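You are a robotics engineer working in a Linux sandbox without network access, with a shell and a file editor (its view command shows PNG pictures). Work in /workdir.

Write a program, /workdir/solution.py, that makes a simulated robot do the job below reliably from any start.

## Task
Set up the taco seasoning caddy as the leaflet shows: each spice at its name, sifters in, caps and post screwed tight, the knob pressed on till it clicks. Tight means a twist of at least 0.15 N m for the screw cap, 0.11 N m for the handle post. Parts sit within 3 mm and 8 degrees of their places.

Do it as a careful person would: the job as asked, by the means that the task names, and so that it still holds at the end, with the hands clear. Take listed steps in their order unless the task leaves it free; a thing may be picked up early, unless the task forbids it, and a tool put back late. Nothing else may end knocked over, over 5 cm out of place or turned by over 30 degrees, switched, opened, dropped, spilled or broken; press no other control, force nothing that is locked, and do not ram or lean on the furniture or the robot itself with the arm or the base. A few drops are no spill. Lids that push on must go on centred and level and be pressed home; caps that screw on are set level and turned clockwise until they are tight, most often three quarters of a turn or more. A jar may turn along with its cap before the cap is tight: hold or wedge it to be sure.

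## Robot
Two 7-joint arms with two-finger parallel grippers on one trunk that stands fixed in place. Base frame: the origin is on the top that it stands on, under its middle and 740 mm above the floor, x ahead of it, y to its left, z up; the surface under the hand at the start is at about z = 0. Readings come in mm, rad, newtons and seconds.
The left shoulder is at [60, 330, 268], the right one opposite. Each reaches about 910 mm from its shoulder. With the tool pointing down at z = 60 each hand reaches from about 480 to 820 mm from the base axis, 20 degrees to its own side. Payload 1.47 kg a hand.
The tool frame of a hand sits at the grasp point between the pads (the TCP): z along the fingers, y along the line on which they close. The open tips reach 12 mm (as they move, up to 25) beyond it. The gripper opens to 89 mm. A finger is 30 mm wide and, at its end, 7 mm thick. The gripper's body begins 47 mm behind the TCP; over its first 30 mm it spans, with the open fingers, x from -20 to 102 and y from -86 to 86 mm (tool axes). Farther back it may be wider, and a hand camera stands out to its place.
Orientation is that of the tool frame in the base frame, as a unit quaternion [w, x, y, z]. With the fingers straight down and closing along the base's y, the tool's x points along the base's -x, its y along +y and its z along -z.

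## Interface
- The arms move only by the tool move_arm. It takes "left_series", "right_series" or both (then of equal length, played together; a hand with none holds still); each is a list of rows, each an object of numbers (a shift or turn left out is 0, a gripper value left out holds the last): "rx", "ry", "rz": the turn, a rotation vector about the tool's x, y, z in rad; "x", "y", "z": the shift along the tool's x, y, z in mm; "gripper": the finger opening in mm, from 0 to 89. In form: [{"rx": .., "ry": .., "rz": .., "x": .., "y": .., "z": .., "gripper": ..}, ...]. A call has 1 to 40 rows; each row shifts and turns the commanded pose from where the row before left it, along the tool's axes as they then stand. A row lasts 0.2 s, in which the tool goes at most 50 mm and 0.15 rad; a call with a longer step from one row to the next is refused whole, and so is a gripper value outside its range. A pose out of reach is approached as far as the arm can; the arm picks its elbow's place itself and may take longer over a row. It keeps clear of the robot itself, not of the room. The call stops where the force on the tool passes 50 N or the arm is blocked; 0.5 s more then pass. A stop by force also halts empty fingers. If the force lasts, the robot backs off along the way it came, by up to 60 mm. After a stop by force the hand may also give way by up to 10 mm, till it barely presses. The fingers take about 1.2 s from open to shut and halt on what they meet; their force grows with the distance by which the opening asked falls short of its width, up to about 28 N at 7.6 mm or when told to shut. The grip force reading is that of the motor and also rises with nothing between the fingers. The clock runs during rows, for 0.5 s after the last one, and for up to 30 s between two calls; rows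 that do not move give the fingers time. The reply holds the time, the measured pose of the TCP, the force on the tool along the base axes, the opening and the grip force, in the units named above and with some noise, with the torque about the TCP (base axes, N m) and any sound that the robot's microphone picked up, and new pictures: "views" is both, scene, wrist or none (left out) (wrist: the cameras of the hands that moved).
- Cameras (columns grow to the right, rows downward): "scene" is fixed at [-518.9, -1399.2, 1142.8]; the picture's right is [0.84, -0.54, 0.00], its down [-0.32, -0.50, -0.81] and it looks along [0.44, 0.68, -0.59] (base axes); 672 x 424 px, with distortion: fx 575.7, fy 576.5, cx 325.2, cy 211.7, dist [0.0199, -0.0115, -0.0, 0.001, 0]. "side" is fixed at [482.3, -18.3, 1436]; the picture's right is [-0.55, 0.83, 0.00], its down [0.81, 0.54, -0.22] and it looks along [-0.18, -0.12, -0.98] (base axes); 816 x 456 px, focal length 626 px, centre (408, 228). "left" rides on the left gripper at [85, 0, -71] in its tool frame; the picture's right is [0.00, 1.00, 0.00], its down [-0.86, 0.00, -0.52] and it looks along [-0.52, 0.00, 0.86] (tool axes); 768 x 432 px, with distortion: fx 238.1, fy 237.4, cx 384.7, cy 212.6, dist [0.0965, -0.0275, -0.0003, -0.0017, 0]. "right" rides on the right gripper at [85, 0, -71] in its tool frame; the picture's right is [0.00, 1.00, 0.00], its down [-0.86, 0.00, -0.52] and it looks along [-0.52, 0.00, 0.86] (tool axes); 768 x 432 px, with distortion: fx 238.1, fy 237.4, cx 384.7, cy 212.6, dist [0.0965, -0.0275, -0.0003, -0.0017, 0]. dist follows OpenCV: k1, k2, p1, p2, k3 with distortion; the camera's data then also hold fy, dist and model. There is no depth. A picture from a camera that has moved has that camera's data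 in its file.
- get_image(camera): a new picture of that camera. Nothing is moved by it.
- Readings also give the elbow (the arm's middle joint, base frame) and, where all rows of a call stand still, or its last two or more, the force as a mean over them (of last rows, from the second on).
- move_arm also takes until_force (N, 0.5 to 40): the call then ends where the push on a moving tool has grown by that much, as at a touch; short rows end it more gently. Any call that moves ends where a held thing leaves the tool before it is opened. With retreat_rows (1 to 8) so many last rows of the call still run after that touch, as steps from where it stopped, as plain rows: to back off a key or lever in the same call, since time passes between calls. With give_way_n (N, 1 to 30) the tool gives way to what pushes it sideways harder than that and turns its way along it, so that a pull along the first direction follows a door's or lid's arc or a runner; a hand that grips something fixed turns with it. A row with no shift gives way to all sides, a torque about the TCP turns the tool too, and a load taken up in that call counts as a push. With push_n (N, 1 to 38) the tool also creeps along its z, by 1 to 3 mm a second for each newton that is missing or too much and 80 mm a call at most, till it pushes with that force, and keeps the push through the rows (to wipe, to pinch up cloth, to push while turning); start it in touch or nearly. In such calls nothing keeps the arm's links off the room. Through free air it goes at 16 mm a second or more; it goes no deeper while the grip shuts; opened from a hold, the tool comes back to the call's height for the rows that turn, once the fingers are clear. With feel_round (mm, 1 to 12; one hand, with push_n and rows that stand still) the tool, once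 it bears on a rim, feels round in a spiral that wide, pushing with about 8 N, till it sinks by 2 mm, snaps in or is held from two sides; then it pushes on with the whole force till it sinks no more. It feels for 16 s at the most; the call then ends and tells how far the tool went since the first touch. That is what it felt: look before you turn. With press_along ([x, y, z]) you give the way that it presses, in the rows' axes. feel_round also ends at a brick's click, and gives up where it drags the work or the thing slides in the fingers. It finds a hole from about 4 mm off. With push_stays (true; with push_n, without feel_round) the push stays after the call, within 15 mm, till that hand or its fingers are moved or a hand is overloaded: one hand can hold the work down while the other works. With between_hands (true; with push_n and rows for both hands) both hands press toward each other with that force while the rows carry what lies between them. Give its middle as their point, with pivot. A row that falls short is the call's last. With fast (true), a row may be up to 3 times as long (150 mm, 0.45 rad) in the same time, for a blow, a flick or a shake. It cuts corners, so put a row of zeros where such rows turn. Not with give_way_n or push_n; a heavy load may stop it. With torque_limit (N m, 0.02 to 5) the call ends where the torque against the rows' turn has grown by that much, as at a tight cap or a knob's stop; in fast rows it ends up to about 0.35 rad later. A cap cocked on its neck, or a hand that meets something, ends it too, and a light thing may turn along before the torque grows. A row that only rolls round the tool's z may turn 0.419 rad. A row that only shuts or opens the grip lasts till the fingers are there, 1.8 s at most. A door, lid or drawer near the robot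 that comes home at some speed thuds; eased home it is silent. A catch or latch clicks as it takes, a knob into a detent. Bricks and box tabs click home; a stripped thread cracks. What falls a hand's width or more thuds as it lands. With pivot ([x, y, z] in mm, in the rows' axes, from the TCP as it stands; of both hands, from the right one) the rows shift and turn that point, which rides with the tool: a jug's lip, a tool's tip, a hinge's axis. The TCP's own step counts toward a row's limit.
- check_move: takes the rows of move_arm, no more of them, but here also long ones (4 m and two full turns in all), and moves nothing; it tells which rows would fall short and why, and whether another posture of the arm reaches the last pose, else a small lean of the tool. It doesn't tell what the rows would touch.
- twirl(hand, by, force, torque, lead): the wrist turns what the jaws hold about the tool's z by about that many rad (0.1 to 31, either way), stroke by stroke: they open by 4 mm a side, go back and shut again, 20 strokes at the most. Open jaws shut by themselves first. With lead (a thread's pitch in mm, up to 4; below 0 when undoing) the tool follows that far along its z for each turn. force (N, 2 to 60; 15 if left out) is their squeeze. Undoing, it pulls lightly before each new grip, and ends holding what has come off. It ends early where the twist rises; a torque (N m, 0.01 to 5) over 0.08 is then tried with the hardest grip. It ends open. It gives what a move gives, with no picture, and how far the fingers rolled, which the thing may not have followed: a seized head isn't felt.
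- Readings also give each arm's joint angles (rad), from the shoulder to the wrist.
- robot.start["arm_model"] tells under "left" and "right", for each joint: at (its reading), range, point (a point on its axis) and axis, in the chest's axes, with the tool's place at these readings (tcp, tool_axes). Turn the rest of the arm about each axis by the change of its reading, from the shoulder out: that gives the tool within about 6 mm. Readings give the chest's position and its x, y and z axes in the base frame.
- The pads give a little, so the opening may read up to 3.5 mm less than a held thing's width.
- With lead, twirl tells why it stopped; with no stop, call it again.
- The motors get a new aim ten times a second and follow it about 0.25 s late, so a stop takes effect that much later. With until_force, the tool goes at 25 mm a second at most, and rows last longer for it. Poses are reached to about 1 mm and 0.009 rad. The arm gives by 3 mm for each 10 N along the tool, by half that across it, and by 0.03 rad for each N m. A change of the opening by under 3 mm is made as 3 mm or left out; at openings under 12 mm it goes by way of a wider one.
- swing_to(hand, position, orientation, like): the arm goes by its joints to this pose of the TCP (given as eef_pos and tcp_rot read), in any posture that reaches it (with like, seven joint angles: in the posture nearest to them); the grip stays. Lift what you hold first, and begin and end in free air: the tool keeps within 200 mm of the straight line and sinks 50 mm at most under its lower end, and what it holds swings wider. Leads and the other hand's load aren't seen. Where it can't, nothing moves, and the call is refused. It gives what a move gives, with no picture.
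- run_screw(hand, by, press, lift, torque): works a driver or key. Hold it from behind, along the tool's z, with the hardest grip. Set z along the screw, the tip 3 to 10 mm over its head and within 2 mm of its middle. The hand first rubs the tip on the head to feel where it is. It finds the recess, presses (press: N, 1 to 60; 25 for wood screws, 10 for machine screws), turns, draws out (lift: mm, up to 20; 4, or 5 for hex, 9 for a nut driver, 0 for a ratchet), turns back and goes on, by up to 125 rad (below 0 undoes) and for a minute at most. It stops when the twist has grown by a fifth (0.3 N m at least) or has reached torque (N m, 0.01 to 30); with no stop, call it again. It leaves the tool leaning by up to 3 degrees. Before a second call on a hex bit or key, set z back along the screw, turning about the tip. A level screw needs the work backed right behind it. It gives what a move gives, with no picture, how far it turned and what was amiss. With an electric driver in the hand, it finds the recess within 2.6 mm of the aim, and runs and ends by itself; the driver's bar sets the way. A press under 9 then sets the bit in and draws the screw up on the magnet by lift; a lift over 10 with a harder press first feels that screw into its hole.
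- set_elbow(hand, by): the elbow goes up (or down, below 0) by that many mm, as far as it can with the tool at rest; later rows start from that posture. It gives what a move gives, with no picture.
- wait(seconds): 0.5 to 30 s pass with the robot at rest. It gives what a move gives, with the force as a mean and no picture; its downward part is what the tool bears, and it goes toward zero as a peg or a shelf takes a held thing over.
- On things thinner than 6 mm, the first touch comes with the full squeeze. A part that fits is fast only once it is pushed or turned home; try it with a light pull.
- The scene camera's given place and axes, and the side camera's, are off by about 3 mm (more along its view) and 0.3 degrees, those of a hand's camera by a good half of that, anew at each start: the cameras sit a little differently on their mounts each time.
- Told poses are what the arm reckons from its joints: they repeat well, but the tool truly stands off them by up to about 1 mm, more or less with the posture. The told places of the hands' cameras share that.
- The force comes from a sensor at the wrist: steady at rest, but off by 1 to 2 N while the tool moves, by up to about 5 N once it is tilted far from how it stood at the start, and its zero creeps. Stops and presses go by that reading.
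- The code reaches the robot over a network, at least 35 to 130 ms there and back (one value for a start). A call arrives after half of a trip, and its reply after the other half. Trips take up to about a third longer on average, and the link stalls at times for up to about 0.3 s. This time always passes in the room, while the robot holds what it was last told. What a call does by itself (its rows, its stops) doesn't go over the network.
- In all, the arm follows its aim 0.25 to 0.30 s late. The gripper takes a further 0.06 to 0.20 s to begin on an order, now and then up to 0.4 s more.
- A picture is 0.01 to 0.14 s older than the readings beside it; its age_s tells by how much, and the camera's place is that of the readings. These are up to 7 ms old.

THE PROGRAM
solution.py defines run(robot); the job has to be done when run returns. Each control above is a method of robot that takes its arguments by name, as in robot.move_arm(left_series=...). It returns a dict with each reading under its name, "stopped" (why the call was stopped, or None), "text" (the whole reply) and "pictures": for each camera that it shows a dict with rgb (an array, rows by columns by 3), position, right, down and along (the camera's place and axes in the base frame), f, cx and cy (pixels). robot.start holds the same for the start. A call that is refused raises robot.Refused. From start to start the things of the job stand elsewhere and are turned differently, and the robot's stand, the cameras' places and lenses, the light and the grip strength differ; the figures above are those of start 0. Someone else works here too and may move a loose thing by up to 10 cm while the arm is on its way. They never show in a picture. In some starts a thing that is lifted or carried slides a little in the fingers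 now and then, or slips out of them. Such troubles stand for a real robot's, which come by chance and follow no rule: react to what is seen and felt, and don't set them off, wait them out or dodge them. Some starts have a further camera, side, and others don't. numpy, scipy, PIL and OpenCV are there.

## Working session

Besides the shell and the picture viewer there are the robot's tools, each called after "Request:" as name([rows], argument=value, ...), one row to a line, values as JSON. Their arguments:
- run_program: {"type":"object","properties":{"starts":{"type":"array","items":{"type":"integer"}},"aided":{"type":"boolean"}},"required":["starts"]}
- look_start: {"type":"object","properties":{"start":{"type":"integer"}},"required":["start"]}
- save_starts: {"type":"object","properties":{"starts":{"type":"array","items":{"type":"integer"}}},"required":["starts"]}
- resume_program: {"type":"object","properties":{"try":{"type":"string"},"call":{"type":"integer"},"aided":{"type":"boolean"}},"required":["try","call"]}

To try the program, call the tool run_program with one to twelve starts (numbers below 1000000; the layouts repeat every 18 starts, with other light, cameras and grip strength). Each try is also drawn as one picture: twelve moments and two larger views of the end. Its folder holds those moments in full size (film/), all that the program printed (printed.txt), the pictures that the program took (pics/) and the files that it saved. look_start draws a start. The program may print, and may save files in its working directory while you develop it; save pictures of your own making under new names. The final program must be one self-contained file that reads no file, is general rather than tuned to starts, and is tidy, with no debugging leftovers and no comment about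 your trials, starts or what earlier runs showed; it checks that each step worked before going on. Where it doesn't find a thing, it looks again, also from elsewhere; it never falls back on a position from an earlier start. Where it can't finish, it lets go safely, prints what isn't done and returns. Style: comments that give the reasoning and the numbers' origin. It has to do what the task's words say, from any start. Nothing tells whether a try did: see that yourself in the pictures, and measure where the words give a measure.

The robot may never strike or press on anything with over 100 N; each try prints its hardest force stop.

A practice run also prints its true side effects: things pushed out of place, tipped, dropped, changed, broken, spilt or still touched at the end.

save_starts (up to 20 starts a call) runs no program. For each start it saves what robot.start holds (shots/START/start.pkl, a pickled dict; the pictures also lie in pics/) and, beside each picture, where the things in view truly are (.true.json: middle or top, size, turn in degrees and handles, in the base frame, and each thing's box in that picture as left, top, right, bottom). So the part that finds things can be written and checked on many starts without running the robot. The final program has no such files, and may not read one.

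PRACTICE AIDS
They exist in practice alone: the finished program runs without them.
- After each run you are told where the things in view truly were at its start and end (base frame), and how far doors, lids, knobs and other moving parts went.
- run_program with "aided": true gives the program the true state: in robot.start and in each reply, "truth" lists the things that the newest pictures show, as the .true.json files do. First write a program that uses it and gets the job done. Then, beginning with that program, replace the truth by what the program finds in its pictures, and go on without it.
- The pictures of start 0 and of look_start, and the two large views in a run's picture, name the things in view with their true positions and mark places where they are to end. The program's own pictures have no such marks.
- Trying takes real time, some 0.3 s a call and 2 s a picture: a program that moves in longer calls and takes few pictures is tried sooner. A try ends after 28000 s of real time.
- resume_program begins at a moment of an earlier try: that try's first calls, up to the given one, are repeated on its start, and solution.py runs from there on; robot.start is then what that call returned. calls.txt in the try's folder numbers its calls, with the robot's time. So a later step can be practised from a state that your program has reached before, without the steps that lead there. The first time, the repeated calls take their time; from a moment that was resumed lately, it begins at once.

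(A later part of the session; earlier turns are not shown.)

```bash
cd /workdir; cat src/60_plan.py
```

```text
# ---------------------------------------------------------------- planning grasps and ways

def approach(kind):
    """The last stretch to a grasp runs straight along the fingers, from 25 mm or more clear of the part."""
    return max(55, kind.height - kind.pinch + kind.depth + 25)


def spins(kind):
    """The turns about its axis that leave a part the same; for round ones, enough to choose from."""
    return np.arange(0, 360, 90 if kind.square else 15) * DEG


def holds(kind):
    """All ways to hold a part, as (cost, lean against its axis, whether it will do for putting the
    part in, tool pose in the part's frame). The fingers always close across the axis, through a point
    at the kind's pinch height. That point may also lie near a corner of the pads, which lets a leaning
    hand pinch things close to the table. A long part that is hemmed in may be taken by another end."""
    spots = [(0, kind.pinch, kind.depth, 0), (1.5, kind.pinch, kind.depth / 2, 0)]
    spots += [(cost, kind.pinch, depth, way * shift) for way in (-1, 1) for cost, depth, shift in
              ((2, kind.depth, 8), (3, kind.depth / 2, 9), (5, 1.5, 12.5))]
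    spots += [(12, pinch, 6, 0) for pinch in {POST: (14, 60, 118), SHAKER: (18,)}.get(kind, ())]
    ways = []
    for spin, lean in grid(spins(kind), np.arange(-180, 180, 5) * DEG):
        R = pointing((0, 0, 0), spin, lean)[:3, :3]
        for cost, pinch, depth, shift in spots:
            ways.append((cost, lean, pinch == kind.pinch and abs(lean) < kind.lean + 0.01,
                         pose(pinch * UP - R @ (shift, 0, finger_reach(kind.width) - depth), R)))
    return [np.array(column) for column in zip(*ways)]


def held_balls(part, grasp):
    """The held part's rims and middle, in the tool frame; grasp is the part's pose in that frame."""
    kind = part.kind
    rings = np.vstack([at_height(kind.outline, z) for z in np.linspace(0, kind.height, 2 + int(kind.height / 35))])
    return np.c_[apply(grasp, rings), np.zeros(len(rings))]


def lean_of(grasp):
    """The tool's lean against the axis of the part that it holds."""
    return np.arctan2(grasp[0, 2], -grasp[2, 2])


def tips(kind):
    """The tilts at which a part may be set down. Flat ones settle by themselves from up to 55 degrees."""
    return DEG * np.array((0, 20, 40, 90, 180) if kind.flat else (0, 90))


def can_set(lean, extra=0.0):
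    """Close to the table the hand can lean 45 degrees towards its camera and 60 away from it."""
    return (lean > -46 * DEG - extra) & (lean < 61 * DEG + extra)


def can_leave(arm, T, joints, kind):
    """Whether the arm, at T with these joints, can also draw back and go straight up."""
    return all(arm.solve(P, joints, 2.7) is not None for P in (backed(T, approach(kind)), shifted(T, 60 * UP)))


def roll_cost(joints):
    return 3 * max(0, abs(joints[6]) - 1.6) + 10 * max(0, abs(joints[6]) - 2.3)


def raise_clear(poses, first, last, balls, solids):
    """Sets the heights of a way that runs from one height to another. Tells whether it clears the solids."""
    poses[:, 2, 3] = min(first, last)
    blocked = np.ones(len(poses), bool)
    while blocked.any() and poses[:, 2, 3].max() < 280:
        blocked[blocked] = clearance(balls, poses[blocked], solids) < 10
        poses[blocked, 2, 3] += 8
    # One hump with gentle flanks, widened by a step because the arm cuts corners.
    z = np.r_[first, poses[:, 2, 3], last]
    z = np.maximum(np.maximum(z[:-2], z[2:]), z[1:-1])
    z = (z - 30 * np.abs(np.subtract.outer(np.arange(len(z)), np.arange(len(z))))).max(1)
    poses[:, 2, 3] = np.minimum(np.maximum.accumulate(z), np.maximum.accumulate(z[::-1])[::-1])
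    return not blocked.any()


class Planner:
    def __init__(self, room):
        self.room = room
        self.holds = {kind: holds(kind) for kind in KINDS}

    def fits(self, part, T, play, beside=(), gap=0.8):
        """The room that the hand has for coming in to T round the part and shutting, or None.
        It may come close to the ground and to the parts beside; the rest counts as room."""
        width, room = part.kind.width, self.room
        way = [backed(T, d) for d in (0, 12, 30, approach(part.kind))] + [shifted(T, 25 * UP)]
        close = room.ground() + [s for other in beside for s in solids_of(other)]
        if clearance(hand_balls(width), T, close)[0] < gap:
            return None
        least = clearance(hand_balls(width + play), way, room.things([part, *beside])).min()
        if least < gap + 0.7 or clearance(hand_balls(width + play), way, close).min() < gap:
            return None
        return least

    def settings(self, arm, part, grasp, seats, beside, gap=0.8):
        """The tool poses, best first, that put the held part into one of the seats."""
        rated = []
        for seat in seats:
            T = seat @ np.linalg.inv(grasp)
            least = self.fits(part, T, 8, beside, gap)
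            joints = None if least is None else arm.solve(T)
            if joints is not None and can_leave(arm, T, joints, part.kind):
                change = norm(turn_vector(T[:3, :3] @ arm.tool[:3, :3].T))
                cost = 0.5 * change + roll_cost(joints)
                if part.kind is POST and seat[2, 3] > FLOOR:
                    # It must be well into its thread before it is let go: leave the wrist room to turn.
                    cost = 3 * abs(joints[6] + 2.2 * arm.sense)
                rated.append((cost + max(0, 10 - least), T))
        return [T for _, T in sorted(rated, key=lambda r: r[0])]

    def grasp(self, arm, part, seats, beside, near=None):
        """The best grasp as (tool pose, play of the open fingers, whether it goes straight to a seat), or None.
        If none goes straight, the next best is the one that sets the part on the table most upright."""
        kind, T_part = part.kind, part.T
        if not kind.square:
            # A round part has no front: take the one that makes its y level.
            T_part = T_part @ pose(R=about_z(bearing(T_part[2, :2]) if tilt(T_part) > 0.1 else -bearing(T_part[:, 0])))
        costs, leans, proper, local = self.holds[kind]
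        tools = T_part @ local
        slant = np.arccos(np.clip(-tools[:, 2, 2], -1, 1))
        costs = np.where(slant < 62 * DEG, costs + 2 * slant, np.inf)
        if near is not None:
            costs += 3 * np.arccos(np.clip((np.einsum('nij,ij->n', tools[:, :3, :3], near[:3, :3]) - 1) / 2, -1, 1))
        # The cheap test for the ground comes first, for all at once.
        left = np.flatnonzero(np.isfinite(costs))
        costs[left[clearance(hand_balls(kind.width), tools[left], self.room.ground()) < 0.8]] = np.inf
        under = [p for p in beside if norm(p.centre[:2] - part.centre[:2]) < 30]
        for tip in (None, *tips(kind)):
            ends = leans - np.sign(leans) * (tip or 0)
            # A part that is to be turned over is taken with the fingers closing level.
            usable = proper if tip is None else can_set(ends) & (np.abs(tools[:, 2, 1]) < 0.2)

            @functools.cache
            def leads_on(i):
                grasp = np.linalg.inv(local[i])
                if tip is None:
                    return bool(self.settings(arm, part, grasp, seats[::len(seats) // 4], beside))
                return next(self.put_downs(arm, part, grasp, [tip]), None) is not None

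            # Where a hold leads does not depend on its spin round the part.
            per_spin = len(leans) // len(spins(kind))
            best = self.cheapest(arm, part, tools, np.where(usable, costs + 8 * np.abs(ends), np.inf), under,
                                 lambda i: leads_on(i % per_spin))
            if best:
                return *best, tip is None
        return None

    def cheapest(self, arm, part, tools, costs, under, will_do):
        """Of these tool poses, the cheapest that the hand can get to and lift from, and the fingers' play."""
        best, best_cost, reach, width = None, np.inf, {}, part.kind.width
        order = np.argsort(costs)[:np.isfinite(costs).sum()]
        for block in (order[i:i + 200] for i in range(0, len(order), 200)):
            # Testing many at once for plain collisions is far quicker than the full test of each.
            block = block[costs[block] < best_cost]
            block = block[(clearance(hand_balls(width + 8), tools[block], self.room.things([part, *under])) > 1.5)
                          & (clearance(body_balls(width), tools[block], solids_of(part)) > -3)]
            for i in block:
                T, key = tools[i], tools[i, :3, :3].tobytes()
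                if costs[i] >= best_cost:
                    return best
                if key not in reach:
                    reach[key] = arm.solve(T)
                if reach[key] is None:
                    continue
                rooms = [(self.fits(part, T, play, under), play) for play in (14, 8)]
                rated = [(0.7 * max(0, 10 - least) + 0.5 * (14 - play), play) for least, play in rooms if least is not None]
                cost = costs[i] + min(rated)[0] + roll_cost(reach[key]) if rated else np.inf
                if cost < best_cost and can_leave(arm, T, reach[key], part.kind) and will_do(i):
                    best, best_cost = (T, min(rated)[1]), cost
        return best

    def free_spots(self, arm, part):
        """Level places with room all round, the best first. They are on the arm's mat or behind it,
        and well in from its outer edge, since the table beyond may be in use or at an end."""
        mat = np.linalg.inv(self.room.mats[arm.side].inverse)[:2, 3]
        places = self.room.places(mat + (90, -30 * arm.side), 191, 101, 20)
        ring = circle(part.kind.radius + max(12, part.kind.height / 2))
        level = np.ptp(self.room.height(places[:, None, :2] + ring).reshape(len(places), -1), axis=1) == 0
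        space = np.min([s.distance(places + 10 * UP) for s in self.room.things([part])], 0)
        # The hand can lean the most, both ways, at about 500 mm from the arm's foot.
        merit = np.minimum(space, 110) - 0.4 * np.abs(norm(places[:, :2] - arm.base) - 500)
        merit[~level | (space < norm(ring[0]) + 5)] = -np.inf
        spots = []
        while len(spots) < 6 and np.isfinite(merit).any():
            spots.append(places[merit.argmax()])
            merit[norm(places - spots[-1]) < 55] = -np.inf
        return spots

    def put_downs(self, arm, part, grasp, tilts):
        """Yields tool poses that set the part on the table, at each of these tilts in turn."""
        kind, lean = part.kind, lean_of(grasp)
        for tip in tilts:
            slant = lean - np.sign(lean or 1) * tip
            R = pointing((0, 0, 0), 0, slant)[:3, :3] @ grasp[:3, :3]
            rest = pose(-R @ kind.middle * (1, 1, 0) - UP * (kind.hull @ R[2]).min(), R)
            # A flat part may be let go a few mm up, if the corners of the fingers reach the table first.
            short = 1 - clearance(hand_balls(kind.width), rest @ np.linalg.inv(grasp), self.room.ground()[:1])[0]
            if can_set(slant, 4 * DEG) and short < (10 if kind.flat else 2):
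                for spot in self.free_spots(arm, part):
                    rests = [pose(spot + max(0, short) * UP, about_z(yaw * DEG)) @ rest for yaw in range(0, 360, 20)]
                    for T in self.settings(arm, part, grasp, rests, (), gap=0):
                        if tip == 0 or kind.flat or self.could_right(arm, part, T @ grasp):
                            yield T

    def could_right(self, arm, part, T):
        """Whether a part that lay at T could be taken with the hand leaning 35 degrees over its top."""
        kind = part.kind
        tool = backed(pointing(apply(T, kind.pinch * UP), bearing(T[:, 2]), -35 * DEG), finger_reach(kind.width) - kind.depth)
        way = [tool, backed(tool, approach(kind))]
        return arm.solve(tool, roll=2) is not None and clearance(hand_balls(kind.width + 14), way, self.room.things([part])).min() > 15

    def shove(self, arm, part):
        """For a part that is too hemmed in to grasp: a pose of the shut fingers behind it and a stroke
        that pushes it into the open, or None."""
        room, hull, fingers = self.room, part.hull, hand_balls(0)
        things, ground, body = room.things([part]), room.ground(), held_balls(part, part.T)
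        rated = []
        for way in at_height(circle(1, 24), 0):
            slides = [pose(way * d + 3 * UP) for d in (0, 15, 30, 45, 60)]
            space = clearance(body, slides, things + ground[-1:])
            if space.min() > min(space[0], 2) - 2 and clearance(body, slides, ground).min() > -1:
                rated.append((min(space[-1], 45) - 0.05 * abs(norm(part.centre[:2] + 60 * way[:2] - arm.base) - 450), way))
        for _, way in sorted(rated, key=lambda r: -r[0]):
            behind = part.centre + way * (((hull - part.centre) @ way).min() - 21)
            # Low down, so as not to topple it; with the fingers' edges first, which stand square.
            for height, yaw, lean in grid(hull[:, 2].min() + np.array([4, 10, 18]), (0, 180, 90, 270), (0, 25, -25)):
                T = backed(pointing((*behind[:2], height), bearing(way) + yaw * DEG, lean * DEG), finger_reach(0))
                coming, going = [backed(T, d) for d in (0, 15, 40, 80)], [shifted(T, way * d) for d in (25, 50, 70)]
                if height < hull[:, 2].max() - 3 and clearance(fingers, coming, solids_of(part)).min() > 1 \
                        and clearance(fingers, coming + going, things + ground).min() > 1.5 \
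                        and all(arm.solve(P) is not None for P in (T, coming[-1], going[-1])):
                    return T, 70 * way
        return None

    def route(self, arm, goal, balls, solids):
        """Waypoints from the arm's pose to the goal that keep 10 mm clear of everything, or None.
        The way is as low as it can be, and goes round the caddy rather than over it, so that a part
        that slips does not fall far, nor in among the shakers."""
        start = arm.tool
        a, b = start[:2, 3], goal[:2, 3]
        first = arm.solve(start, arm.joints * (1, 1, 0, 1, 1, 1, 1), roll=3.0)
        last = arm.solve(goal, roll=3.0)
        if first is None or last is None:
            return None
        # Of the two ways to turn round, the one that the last joint's range allows.
        M = goal[:3, :3] @ start[:3, :3].T
        short = np.arctan2(M[1, 0] - M[0, 1], M[0, 0] + M[1, 1])
        needed = arm.sense * (last[0] - first[0] - last[6] + first[6])
        yaw = short + 2 * np.pi * round((needed - short) / (2 * np.pi))
        rest = turn_vector(start[:3, :3].T @ about_z(-yaw) @ goal[:3, :3])
        vias = [(a + b) / 2]
        if norm(b - a) > 120:
            vias += [v for v in np.vstack([circle(165, 10, self.room.caddy[:2, 3]), circle(90, 6, vias[0])])
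                     if norm(v - a) + norm(v - b) < 1.6 * norm(b - a)]
        # The hand changes its lean evenly on the way, or else, where the arm cannot follow that, late or early.
        for begin, end in ((0, 1), (0.5, 1), (0, 0.5)):
            ways = []
            for via in vias:
                legs = np.cumsum([0, norm(via - a) + 1e-3, norm(b - via) + 1e-3])
                t = np.linspace(0, 1, int(max(legs[2] / 20, (abs(yaw) + norm(rest) / (end - begin)) / 0.13)) + 2)
                poses = np.tile(np.eye(4), (len(t), 1, 1))
                poses[:, :3, :3] = about_z(t * yaw) @ start[:3, :3] @ turn(np.outer(np.interp(t, (begin, end), (0, 1)), rest))
                for k in (0, 1):
                    poses[:, k, 3] = np.interp(t * legs[2], legs, (a[k], via[k], b[k]))
                if raise_clear(poses, start[2, 3], goal[2, 3], balls, solids):
                    over = norm(poses[:, :2, 3] - self.room.caddy[:2, 3]) < 60
                    ways.append((legs[2] * np.mean(30 + poses[:, 2, 3] - poses[:, 2, 3].min() + 200 * over), poses))
            for _, poses in sorted(ways, key=lambda w: w[0]):
                joints = first
                for T in poses[1::2]:
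                    joints = None if joints is None else arm.solve(T, joints, roll=max(2.7, abs(first[6]) + 0.1))
                if joints is not None:
                    return [*poses, goal]
        return None
```

```bash
cd /workdir; cat src/70_look.py
```

```text
# ---------------------------------------------------------------- getting about and looking

SAFE = 195              # with the TCP this high, the empty hand passes over the post on its peg
CAMERA = (85, 0, -71)   # in the tool frame; it looks 31 degrees off the fingers


class Scout:
    """Moves the empty hands about, and keeps the room up to date from what they see."""

    def __init__(self, room):
        self.room = room
        self.doubts = []        # finds at which a pick came to nothing

    def is_free(self, poses, margin):
        return clearance(hand_balls(70), poses, self.room.things()).min() > margin

    def lifted(self, arm, T, joints=None):
        """T at a height to travel at, with a free straight way between the two. If it has to be, the hand is
        also drawn back along its fingers or towards the middle of the arm's reach, and set upright."""
        inward = arm.base + 380 * unit(T[:2, 3] - arm.base) - T[:2, 3]
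        lean = turn_vector((np.linalg.inv(T) @ pointing(T[:3, 3], yaw_of(T)))[:3, :3])
        things, balls, rated = self.room.things(), hand_balls(50), []
        for righted, share, back, height in grid((0, 0.5, 1), np.linspace(0, 1, 9), (0, 1), (SAFE, SAFE + 35)):
            rise = max(0, height - T[2, 3])
            shift = np.r_[share * inward - back * rise * T[:2, 2], rise]
            way = [shifted(T, t * shift) @ pose(R=turn(t * righted * lean)) for t in np.linspace(0.2, 1, 9)]
            if self.is_free(way[-1:], 14) and arm.solve(way[-1], joints, np.pi) is not None:
                rated.append((clearance(balls, way, things).min(), way[-1]))
                if rated[-1][0] > 2:
                    break
        if not rated:
            raise NoWay(f'the {arm.name} hand cannot get above {T[:2, 3].round()}')
        return max(rated, key=lambda r: r[0])[1]

    def legs(self, arm, start, end, splits=3):
        """Joint angles to swing through, or None. A swing that would bulge into something is cut in two."""
        path = np.array([arm.forward(joints)[0] for joints in np.linspace(start, end, 25)])
        if path[:, 2, 3].min() > SAFE - 25 and self.is_free(path[1:-1], 10):
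            return [end]
        for rise in (0, 40) if splits else ():
            middle = pose((path[0, :3, 3] + path[-1, :3, 3]) / 2 + rise * UP, path[12, :3, :3])
            joints = arm.solve(middle, (start + end) / 2, np.pi)
            if joints is not None and self.is_free([middle], 14):
                halves = [self.legs(arm, a, b, splits - 1) for a, b in ((start, joints), (joints, end))]
                if all(halves):
                    return halves[0] + halves[1]
        return None

    def travel(self, arm, goal):
        """Goes by the joints, which also brings the elbow back to the top; up and over if need be."""
        over, end = goal, arm.solve(goal, roll=np.pi)
        legs = end is not None and self.legs(arm, arm.joints, end, 0)
        if not legs:
            up, over = self.lifted(arm, arm.aim, arm.joints), self.lifted(arm, goal)
            if not np.allclose(up, arm.aim):
                arm.move(up)
            legs = self.legs(arm, arm.joints, arm.solve(over, roll=np.pi))
        if not legs:
            raise NoWay(f'there is no free way for the {arm.name} hand')
        for joints in legs:
            arm.swing(over if joints is legs[-1] else arm.forward(joints)[0], joints)
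        if not np.allclose(over, goal):
            arm.move(goal)

    def park(self, arm):
        self.travel(arm, pointing((300, arm.side * 580, 240), arm.side * 30 * DEG))

    def visit(self, arm, poses, most=9):
        """A picture from each of the poses that can be got to."""
        shots = []
        for T in poses:
            if len(shots) < most and arm.solve(T, roll=2.7) is not None and self.is_free([T], 12):
                try:
                    self.travel(arm, T)
                except NoWay:
                    continue
                shots.append(arm.look())
        return shots

    def scan(self, arm, x=340):
        """Straight down from 310 mm, where a picture takes in 1000 by 550 mm, along the arm's side."""
        T = pointing((0, 0, 0), -arm.side * 90 * DEG, 31 * DEG)
        return self.visit(arm, [shifted(T, (x, arm.side * y, 310) - apply(T, CAMERA)) for y in (590, 440, 290, 140, -10)])

    def views(self, arm, point, angles=(-55, 55), most=4):
        """Close pictures of a point from several sides; the angles count from the side away from the arm."""
        away = point[:2] - arm.base
        # Near its own foot and at the end of its reach, the hand has to stand off and look across.
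        over = np.r_[arm.base + np.clip(norm(away), 260, 640) * unit(away), max(175, point[2] + 85)]
        yaws = bearing(away) + DEG * np.array(angles)
        return self.visit(arm, [pointing(over + about_z(yaw)[:, 0] * 25, yaw) for yaw in yaws], most)

    def calibrate(self, arm, angles):
        """Seen from four sides, the caddy must stay in one place: that shows how the camera really sits."""
        shots = self.views(arm, self.room.caddy[:3, 3], angles)
        T, change = fit(CADDY, self.room.caddy, shots, (3, 3, 0, 0, 0, 0.03, 1.7, 1.7, 3, 0.004, 0.004, 0.004),
                        (5, 4, 3, 2, 1.5, 1, 1, 1))
        arm.camera.mount = change @ arm.camera.mount
        self.room.move_caddy(T)
        return shots

    def find_furniture(self, shots):
        """The caddy, the leaflet behind it, and a mat on each side. Tells whether all four were found:
        each has a support of 0.4 or more, and a chance line-up of other edges about 0.2."""
        room = self.room
        caddy, quality = find_standing(CADDY, grid(np.arange(180, 560, 9), np.arange(-400, 400, 9), np.arange(0, 72, 9) * DEG), shots)

        def near_caddy(model, x, y):
            around = grid(np.arange(-80, 81, 8) + x, np.arange(-96, 97, 8) + y, np.arange(-20, 21, 4) * DEG)
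            return find_standing(model, around + (*caddy[:2, 3], 0), shots)

        leaflet = near_caddy(LEAFLET, 200, 0)
        mats = [near_caddy(marking(oblong(*halves, 12, 2), MAT, 0, spacing=15), 0, side * 280) for side, halves in MATS.items()]
        if min(quality, *(q for _, q in (leaflet, *mats))) < 0.27:
            return False
        room.move_caddy(caddy)
        room.add_leaflet(leaflet[0])
        room.mats = {side: Solid(T, *MATS[side], -50, MAT, 12) for side, (T, _) in zip(MATS, mats)}
        return True

    def follow_caddy(self, shots):
        """The caddy stands loose and creeps under the work. Tells whether it is still about there."""
        for shot in shots:
            shot.hide(self.room.blinds())
        T = fit(CADDY, self.room.caddy, shots, (2, 2, 0, 0, 0, 0.025))[0]
        seen = support(CADDY, T[None], shots)[0][0] > 0.25
        if seen:
            self.room.move_caddy(T)
        return seen

    def refind_caddy(self, shots):
        """Searches 130 mm and 36 degrees round its last pose; a turn of 72 would confuse the pockets."""
        if not self.follow_caddy(shots):
            T = self.room.caddy
            for shot in shots:
                shot.hide([])
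            T, quality = find_standing(CADDY, grid(*[np.arange(-130, 131, 6)] * 2, np.arange(-33, 34, 6) * DEG)
                                       + (*T[:2, 3], bearing(T[:, 0])), shots)
            if quality > 0.15:
                self.room.move_caddy(T)
                self.follow_caddy(shots)

    def take_stock(self, shots, kinds, sides):
        """Finds the loose parts of these kinds afresh, on the left (1) or right (-1) of the table or both."""
        room = self.room

        def within(points):
            return np.any([side * (points[..., 1] - room.caddy[1, 3]) > -150 for side in sides], 0)

        room.parts = [p for p in room.parts if p.kind not in kinds or p in room.mounted or not within(p.centre)]
        for shot in shots:
            shot.hide(room.blinds())
        places = room.places(np.array([380, 0]), 320, 760)
        places = np.vstack([places[within(places)], room.perches()])
        for kind in kinds:
            known = [*room.mounted, *room.loose(kind)]
            taken = [p.name for p in known if p.kind is kind]
            found = find(kind, places, shots, known) if len(taken) < kind.count else []
            for part in found:
                part.rating /= 1 + sum(overlap(part, d) for d in self.doubts if d.kind is kind)
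            found = [part for part in found if part.rating > 4]
            for part in found:
                # A fallen part is the rarer thing, and so is more often a label or a shadow that looks like one.
                part.rating /= 1 + 0.4 * (tilt(part.T) > 0.8)
            found.sort(key=lambda p: -p.rating)
            room.parts += name_shakers(found, shots, taken) if kind is SHAKER else found[:kind.count - len(taken)]

    def refit(self, part, shots):
        """Corrects a part's pose from close pictures; the last of them must still show it there."""
        kind, room = part.kind, self.room
        for shot in shots:
            shot.hide(room.blinds([part]))
        # Glass shows edges within edges, so a shaker's fit may stick: it is begun from several places.
        offsets = np.vstack([np.zeros(2), circle(3, 6 if kind is SHAKER else 3)])
        found = best_fit(kind, [shifted(part.T, (x, y, 0)) for x, y in offsets], shots, (6, 4, 3, 2, 1.5, 1, 1))
        # From so near, a part has a support of 0.3 to 0.7, and its empty place less than 0.2.
        if min(found.quality, support(kind.model, found.T[None], shots[-1:])[0][0]) < 0.22:
            raise Trouble(f'the {part.name} is not where it was seen')
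        part.T, part.quality = self.settled(kind, found.T), found.quality

    def settled(self, kind, T):
        """Takes the small errors of tilt and height out of the pose of a part that rests on level ground."""
        up, k = T[2, :3], np.abs(T[2, :3]).argmax()
        face = np.eye(3)[k] * np.sign(up[k]) if kind.square or k == 2 else unit(up * (1, 1, 0))
        # One end may be up on a mat; a tilt of less than half that is an error of the fit.
        if norm(np.cross(face, up)) * (kind.width if k == 2 else max(kind.width, kind.height)) > MAT / 2:
            return T
        R = T[:3, :3] @ turn(np.cross(face, up))
        T = pose(apply(T, kind.middle) - R @ kind.middle, R)
        hull = apply(T, kind.hull)
        gaps = self.room.height(hull[:, :2]) - hull[:, 2].min()
        gap = gaps[np.abs(gaps).argmin()]
        return shifted(T, gap * UP) if abs(gap) < MAT / 2 else T
```

```bash
cd /workdir; cat src/80_work.py
```

```text
# ---------------------------------------------------------------- handling the parts

class Slot:
    """A place on the caddy that takes one part."""

    def __init__(self, room, kind, name, place, below=None):
        self.room, self.kind, self.name, self.place, self.below = room, kind, name, place, below
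        self.part, self.done, self.tries = None, False, 0

    def seats(self, height):
        """The poses of a part in this slot with its foot at that height, one for each spin."""
        T = self.room.caddy @ self.place
        return [pose((*T[:2, 3], height), T[:3, :3] @ about_z(spin)) for spin in spins(self.kind)]

    @property
    def beside(self):
        """The parts that this one goes onto."""
        return [self.below.part] + self.below.beside if self.below and self.below.part else []

    def fill(self, part, height):
        self.part, part.T = part, self.seats(height)[0]
        self.room.mounted[part] = np.linalg.inv(self.room.caddy) @ part.T
        if part not in self.room.parts:
            self.room.parts.append(part)

    def empty(self):
        self.room.mounted.pop(self.part, None)
        self.part, self.done = None, False


def squared(kind, grasp):
    """Shutting the fingers centres a part between the pads and turns it square to them."""
    axis, across = unit(grasp[:3, 2] * (1, 0, 1)), np.array([0, 1, 0])
    height = ((finger_reach(kind.width) - kind.depth) * UP - grasp[:3, 3]) @ grasp[:3, 2]
    pinch = apply(grasp, height * UP) * (1, 0, 1)
    return pose(pinch - height * axis, np.c_[np.cross(across, axis), across, axis])


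class Worker:
    """The steps that touch a part. Each raises Trouble if it did not work."""

    def __init__(self, arm, room, scout, planner):
        self.arm, self.room, self.scout, self.planner = arm, room, scout, planner

    def plan(self, part, slot, near=None):
        return self.planner.grasp(self.arm, part, slot.seats(part.kind.rest), slot.beside, near)

    def pick(self, part, slot, plan):
        """Looks at the part from close by, grasps and lifts it. Tells whether it can go straight in."""
        arm, scout, kind = self.arm, self.scout, part.kind
        scout.doubts.append(Part(kind, part.T))
        for _ in range(3):
            T, play, straight = plan
            hover = backed(T, approach(kind))
            high = scout.lifted(arm, hover)
            # The first picture is taken from 80 mm aside: two lines of sight fix the height.
            aside = [shifted(high, about_z(bearing(T[:, 0]))[:, :2] @ (-50, way * 60)) for way in (-1, 1)]
            aside.sort(key=lambda A: abs(norm(A[:2, 3] - arm.base) - 380))
            shots = scout.visit(arm, aside + [high], 1)
            if not shots:
                raise Trouble(f'the hand cannot get over the {part.name}')
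            arm.move(high, hover, opening=kind.width + play)
            shots.append(arm.look())
            scout.refit(part, shots)
            plan = self.plan(part, slot, T)
            if plan is None:
                raise Trouble(f'there is no way to grasp the {part.name}')
            if norm(turn_vector(plan[0][:3, :3] @ T[:3, :3].T)) < 0.4:
                break
        else:
            raise Trouble(f'the pose of the {part.name} is unclear')
        T, play, straight = plan
        arm.move(backed(T, approach(kind) - 10), opening=kind.width + play)
        self.reach_in(T, part)
        scout.refit(part, shots + [arm.look()])
        self.take_hold(part)
        scout.doubts.pop()
        # The post is carried so high that it cannot come down on the table while it is still between the pads.
        arm.move(shifted(arm.aim, (45 if kind is POST else 25) * UP), step=12)
        self.check_hold(arm.look())
        return straight

    def reach_in(self, T, part):
        if self.arm.feel((T - self.arm.aim)[:3, 3], 5):
            raise Trouble(f'the fingers met something on their way to the {part.name}')

    def take_hold(self, part):
        arm = self.arm
        arm.grip(0)
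        if abs(arm.opening - part.kind.width) > 3.5:
            raise Trouble(f'the fingers shut to {arm.opening:.0f} mm, which is not the width of the {part.name}')
        arm.held = part, squared(part.kind, np.linalg.inv(arm.tool) @ part.T)

    def shove(self, part):
        """Pushes a part that cannot be grasped away from what hems it in."""
        arm, scout = self.arm, self.scout
        scout.doubts.append(Part(part.kind, part.T))
        scout.refit(part, scout.views(arm, part.centre) or [arm.look()])
        scout.doubts.pop()
        plan = self.planner.shove(arm, part)
        if plan is None:
            raise Trouble(f'there is no way to push the {part.name} free')
        T, stroke = plan
        scout.travel(arm, scout.lifted(arm, backed(T, 80)))
        arm.move(backed(T, 80), opening=0)
        self.reach_in(T, part)
        arm.feel(stroke, 6)
        arm.move(shifted(arm.aim, -0.1 * stroke))

    def foot(self):
        return (self.arm.tool @ self.arm.held[1])[:3, 3]

    def carry(self, goals):
        """Takes the held part to the first of these tool poses that can be reached."""
        arm = self.arm
        part, grasp = arm.held
        balls = np.vstack([hand_balls(part.kind.width), held_balls(part, grasp)])
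        for goal in itertools.islice(goals, 12):
            for _ in range(3):
                way = self.planner.route(arm, goal, balls, self.room.things([part]) + self.room.ground())
                if way is None:
                    break
                try:
                    return arm.move(*way)
                except FellShort:
                    # The arm is folded too tightly this near its foot; higher up it has more room.
                    arm.move(shifted(arm.aim, 25 * UP))
        raise NoWay(f'there is no free way for the {part.name}')

    def check_hold(self, shot):
        """A part may slide down between the pads, or drop onto the table and be caught again further up.
        A short slide is allowed for. After a long one the part may hang askew, and has to be taken anew."""
        arm = self.arm
        part, grasp = arm.held
        kind, T = part.kind, arm.tool @ grasp
        model = POST_TOP if kind is POST else kind.model
        slides = np.arange(0, kind.height - kind.pinch + kind.depth - 6, 3)
        fits = np.array([fit(model, shifted(T, -d * UP), [shot], (kind is POST, kind is POST, 3))[0] for d in slides])
        *means, unmoved = support(model, np.array([*fits, T]), [shot])[0]
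        seen = max(means) > 0.22
        slide = (T - fits[np.argmax(means)])[2, 3] if seen and max(means) > 1.6 * unmoved else 0
        part.T = shifted(T, -slide * UP)
        arm.held = part, np.linalg.inv(arm.tool) @ part.T
        if slide > 10 or (kind is POST and not seen):
            raise Trouble(f'the {part.name} has slid in the fingers')

    def let_go(self):
        arm = self.arm
        part, grasp = arm.held
        part.T, arm.held = arm.tool @ grasp, None
        arm.grip(part.kind.width + 9)
        arm.move(backed(arm.aim, approach(part.kind)), step=15)

    def lay_down(self):
        """Sets the held part on a free place of the table; if there is no way to one, right where it is."""
        arm = self.arm
        part, grasp = arm.held
        try:
            self.carry(shifted(T, 20 * UP) for T in self.planner.put_downs(arm, part, grasp, tips(part.kind)))
        except NoWay:
            pass
        arm.feel(-(apply(arm.aim @ grasp, part.kind.hull)[:, 2].min() + 6) * UP, 3)
        self.let_go()

    def free_hand(self):
        """Puts down what the hand holds, if anything, and lifts it clear."""
        arm = self.arm
        if arm.held:
            arm.move(shifted(arm.aim, 20 * UP), step=10)
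            return self.lay_down()
        if arm.shut:
            arm.grip(0)
            if arm.opening > 6:     # something that slipped still hangs in the fingers
                arm.feel(-(arm.aim[2, 3] - 30) * UP, 3)
        arm.grip(min(89, arm.opening + 12))
        if arm.aim[2, 3] < SAFE - 5:
            arm.move(shifted(arm.aim, 60 * UP), step=15)

    def insert(self, slot):
        """Brings the held part over its slot and feels it in."""
        arm, kind = self.arm, slot.kind
        goals = self.planner.settings(arm, *arm.held, slot.seats(kind.rest), slot.beside, gap=-2)
        self.carry([shifted(T, (kind.rim + 14 - kind.rest) * UP) for T in goals])
        shot = arm.look()
        self.check_hold(shot)
        if not self.scout.follow_caddy([shot]):
            raise Trouble('the caddy is not where it was')
        part, grasp = arm.held
        seat = max(slot.seats(kind.rim + 8), key=lambda T: T[:3, 0] @ part.T[:3, 0])
        arm.heard = ''
        # Feeling round finds a hole from 3 mm off; the ring of further tries widens that to 6.
        for offset in np.vstack([np.zeros(2), circle(3.5, 5)]):
            arm.move(shifted(seat @ np.linalg.inv(grasp), (*offset, 0)), step=5)
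            if not arm.feel((kind.rest - kind.rim - 16) * UP, 6 if kind is SHAKER else 4):
                raise Trouble(f'the {part.name} meets nothing where its seat should be')
            # A cap passes the sifter first and the neck next, and may catch on each.
            last = np.inf
            while kind.rest + kind.slack < self.foot()[2] < last - 1.5:
                last = self.foot()[2]
                arm.push([{}] * 3, 8, feel_round=3)
                arm.ease(8)
            if self.foot()[2] <= kind.rest + kind.slack:
                return
            arm.move(shifted(arm.aim, (kind.rim + 5 - self.foot()[2]) * UP), step=5)
        raise Trouble(f'the {part.name} does not go in')

    def start_thread(self, torque):
        """Turns the held part clockwise about its own axis as far as the wrist goes, pressing lightly."""
        arm = self.arm
        axis = pose(self.foot())
        angles = np.arange(0.14, 2.2 - arm.sense * arm.joints[6], 0.14)
        turned = [axis @ pose(R=about_z(-a)) @ np.linalg.inv(axis) @ arm.aim for a in angles]
        arm.push(arm.rows(turned, 30)[:40], 6, torque_limit=torque)
        arm.aim = arm.tool

    def tool_over(self, slot, height, opening, roll):
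        """A pose straight above the slot, with the last joint as near to that angle as the room allows."""
        rated = []
        for seat in slot.seats(height):
            T = pointing(seat[:3, 3], bearing(seat[:, 0]))
            joints = self.arm.solve(T)
            if joints is not None:
                least = clearance(hand_balls(opening), T, self.room.things([slot.part, *slot.beside]))[0]
                rated.append((abs(joints[6] - roll) + max(0, 6 - least), T))
        if not rated:
            raise Trouble(f'the {slot.name} is out of reach')
        return min(rated, key=lambda r: r[0])[1]

    def press(self, slot):
        """Presses a sifter or the knob home with the fingertips, 14 mm apart."""
        arm, kind = self.arm, slot.kind
        T = self.tool_over(slot, kind.home + kind.height + finger_reach(14), 14, arm.joints[6])

        def is_home():
            return 'snap' in arm.heard if kind is KNOB else arm.tool[2, 3] < T[2, 3] + 1.2

        self.scout.travel(arm, shifted(T, 45 * UP))
        arm.move(shifted(T, 15 * UP), step=6, opening=14)
        if not arm.feel(-20 * UP, 4):
            raise Trouble(f'the {slot.name} is not to be felt')
        # The arm bends outwards under the load; giving way sideways keeps that from tipping the work.
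        arm.play([{}] * 12, push_n=38, give_way_n=2)
        if not is_home():
            arm.play([{'z': 1}] * 4 + [{}] * 3)     # 7 N more, still under the robot's stop at 50
        home = is_home()
        arm.ease(38)
        arm.move(shifted(arm.aim, 45 * UP), step=8, opening=50)
        if not home:
            raise Trouble(f'the {slot.name} has not gone home')

    def screw(self, slot):
        """Grasps a cap or the post straight from above and turns it till it is tight."""
        arm, kind, part = self.arm, slot.kind, slot.part
        T = self.tool_over(slot, part.T[2, 3] + kind.pinch + finger_reach(kind.width) - kind.depth, kind.width + 12,
                           -2 * arm.sense)
        self.scout.travel(arm, backed(T, approach(kind)))
        arm.grip(kind.width + 12)
        self.reach_in(T, part)
        self.take_hold(part)
        if kind is CAP:
            self.start_thread(kind.torque)
        arm.held = None
        reply = arm.call('twirl', hand=arm.name, by=25, force=20, torque=kind.torque, lead=kind.lead)
        arm.aim, arm.shut = arm.tool, False
        arm.move(backed(arm.aim, approach(kind)), step=15)
        if 'rose to the torque' not in reply['text']:
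            raise Trouble(f'the {slot.name} did not come tight')

    def sitting(self, slot, shots):
        """The part that the pictures show sitting straight in the slot, or None."""
        kind = slot.kind
        self.scout.follow_caddy(shots)
        there = slot.seats(kind.rest)[0]
        for shot in shots:
            shot.hide(self.room.blinds([p for p in self.room.parts if p.kind is kind and norm((p.T - there)[:3, 3]) < 20]))
        found = best_fit(kind, [slot.seats(z)[0] for z in {kind.rest, kind.home}], shots, lean=0.05)
        off = (found.T - there)[:3, 3]
        seen = found.quality > 0.8 * kind.clear and found.rating > 4.5
        return found if seen and norm(off[:2]) < 3 and off[2] < kind.slack + 1 and tilt(found.T) < 6 * DEG else None

    def inspect(self, slot):
        """Looks at the slot from where the hand is, and once more from another side."""
        arm, point = self.arm, apply(slot.seats(slot.kind.rest)[0], slot.kind.middle)
        turned = wrap(bearing(arm.aim[:, 0]) - bearing(point[:2] - arm.base)) / DEG
        angles = sorted((-100, -50, 0, 50, 100), key=lambda a: abs(abs(a - turned) - 90))
        found = self.sitting(slot, [arm.look()] + self.scout.views(arm, point, angles, 1))
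        if found is None:
            raise Trouble(f'the {slot.name} does not sit right')
        return found.T[2, 3]

    def fasten(self, slot):
        kind = slot.kind
        if kind in (SIFTER, KNOB):
            self.press(slot)
        elif kind in (CAP, POST):
            self.screw(slot)
            if self.inspect(slot) > kind.home + 2.5:
                raise Trouble(f'the {slot.name} binds before it is down')
        slot.fill(slot.part, kind.home)
        slot.done = True
```

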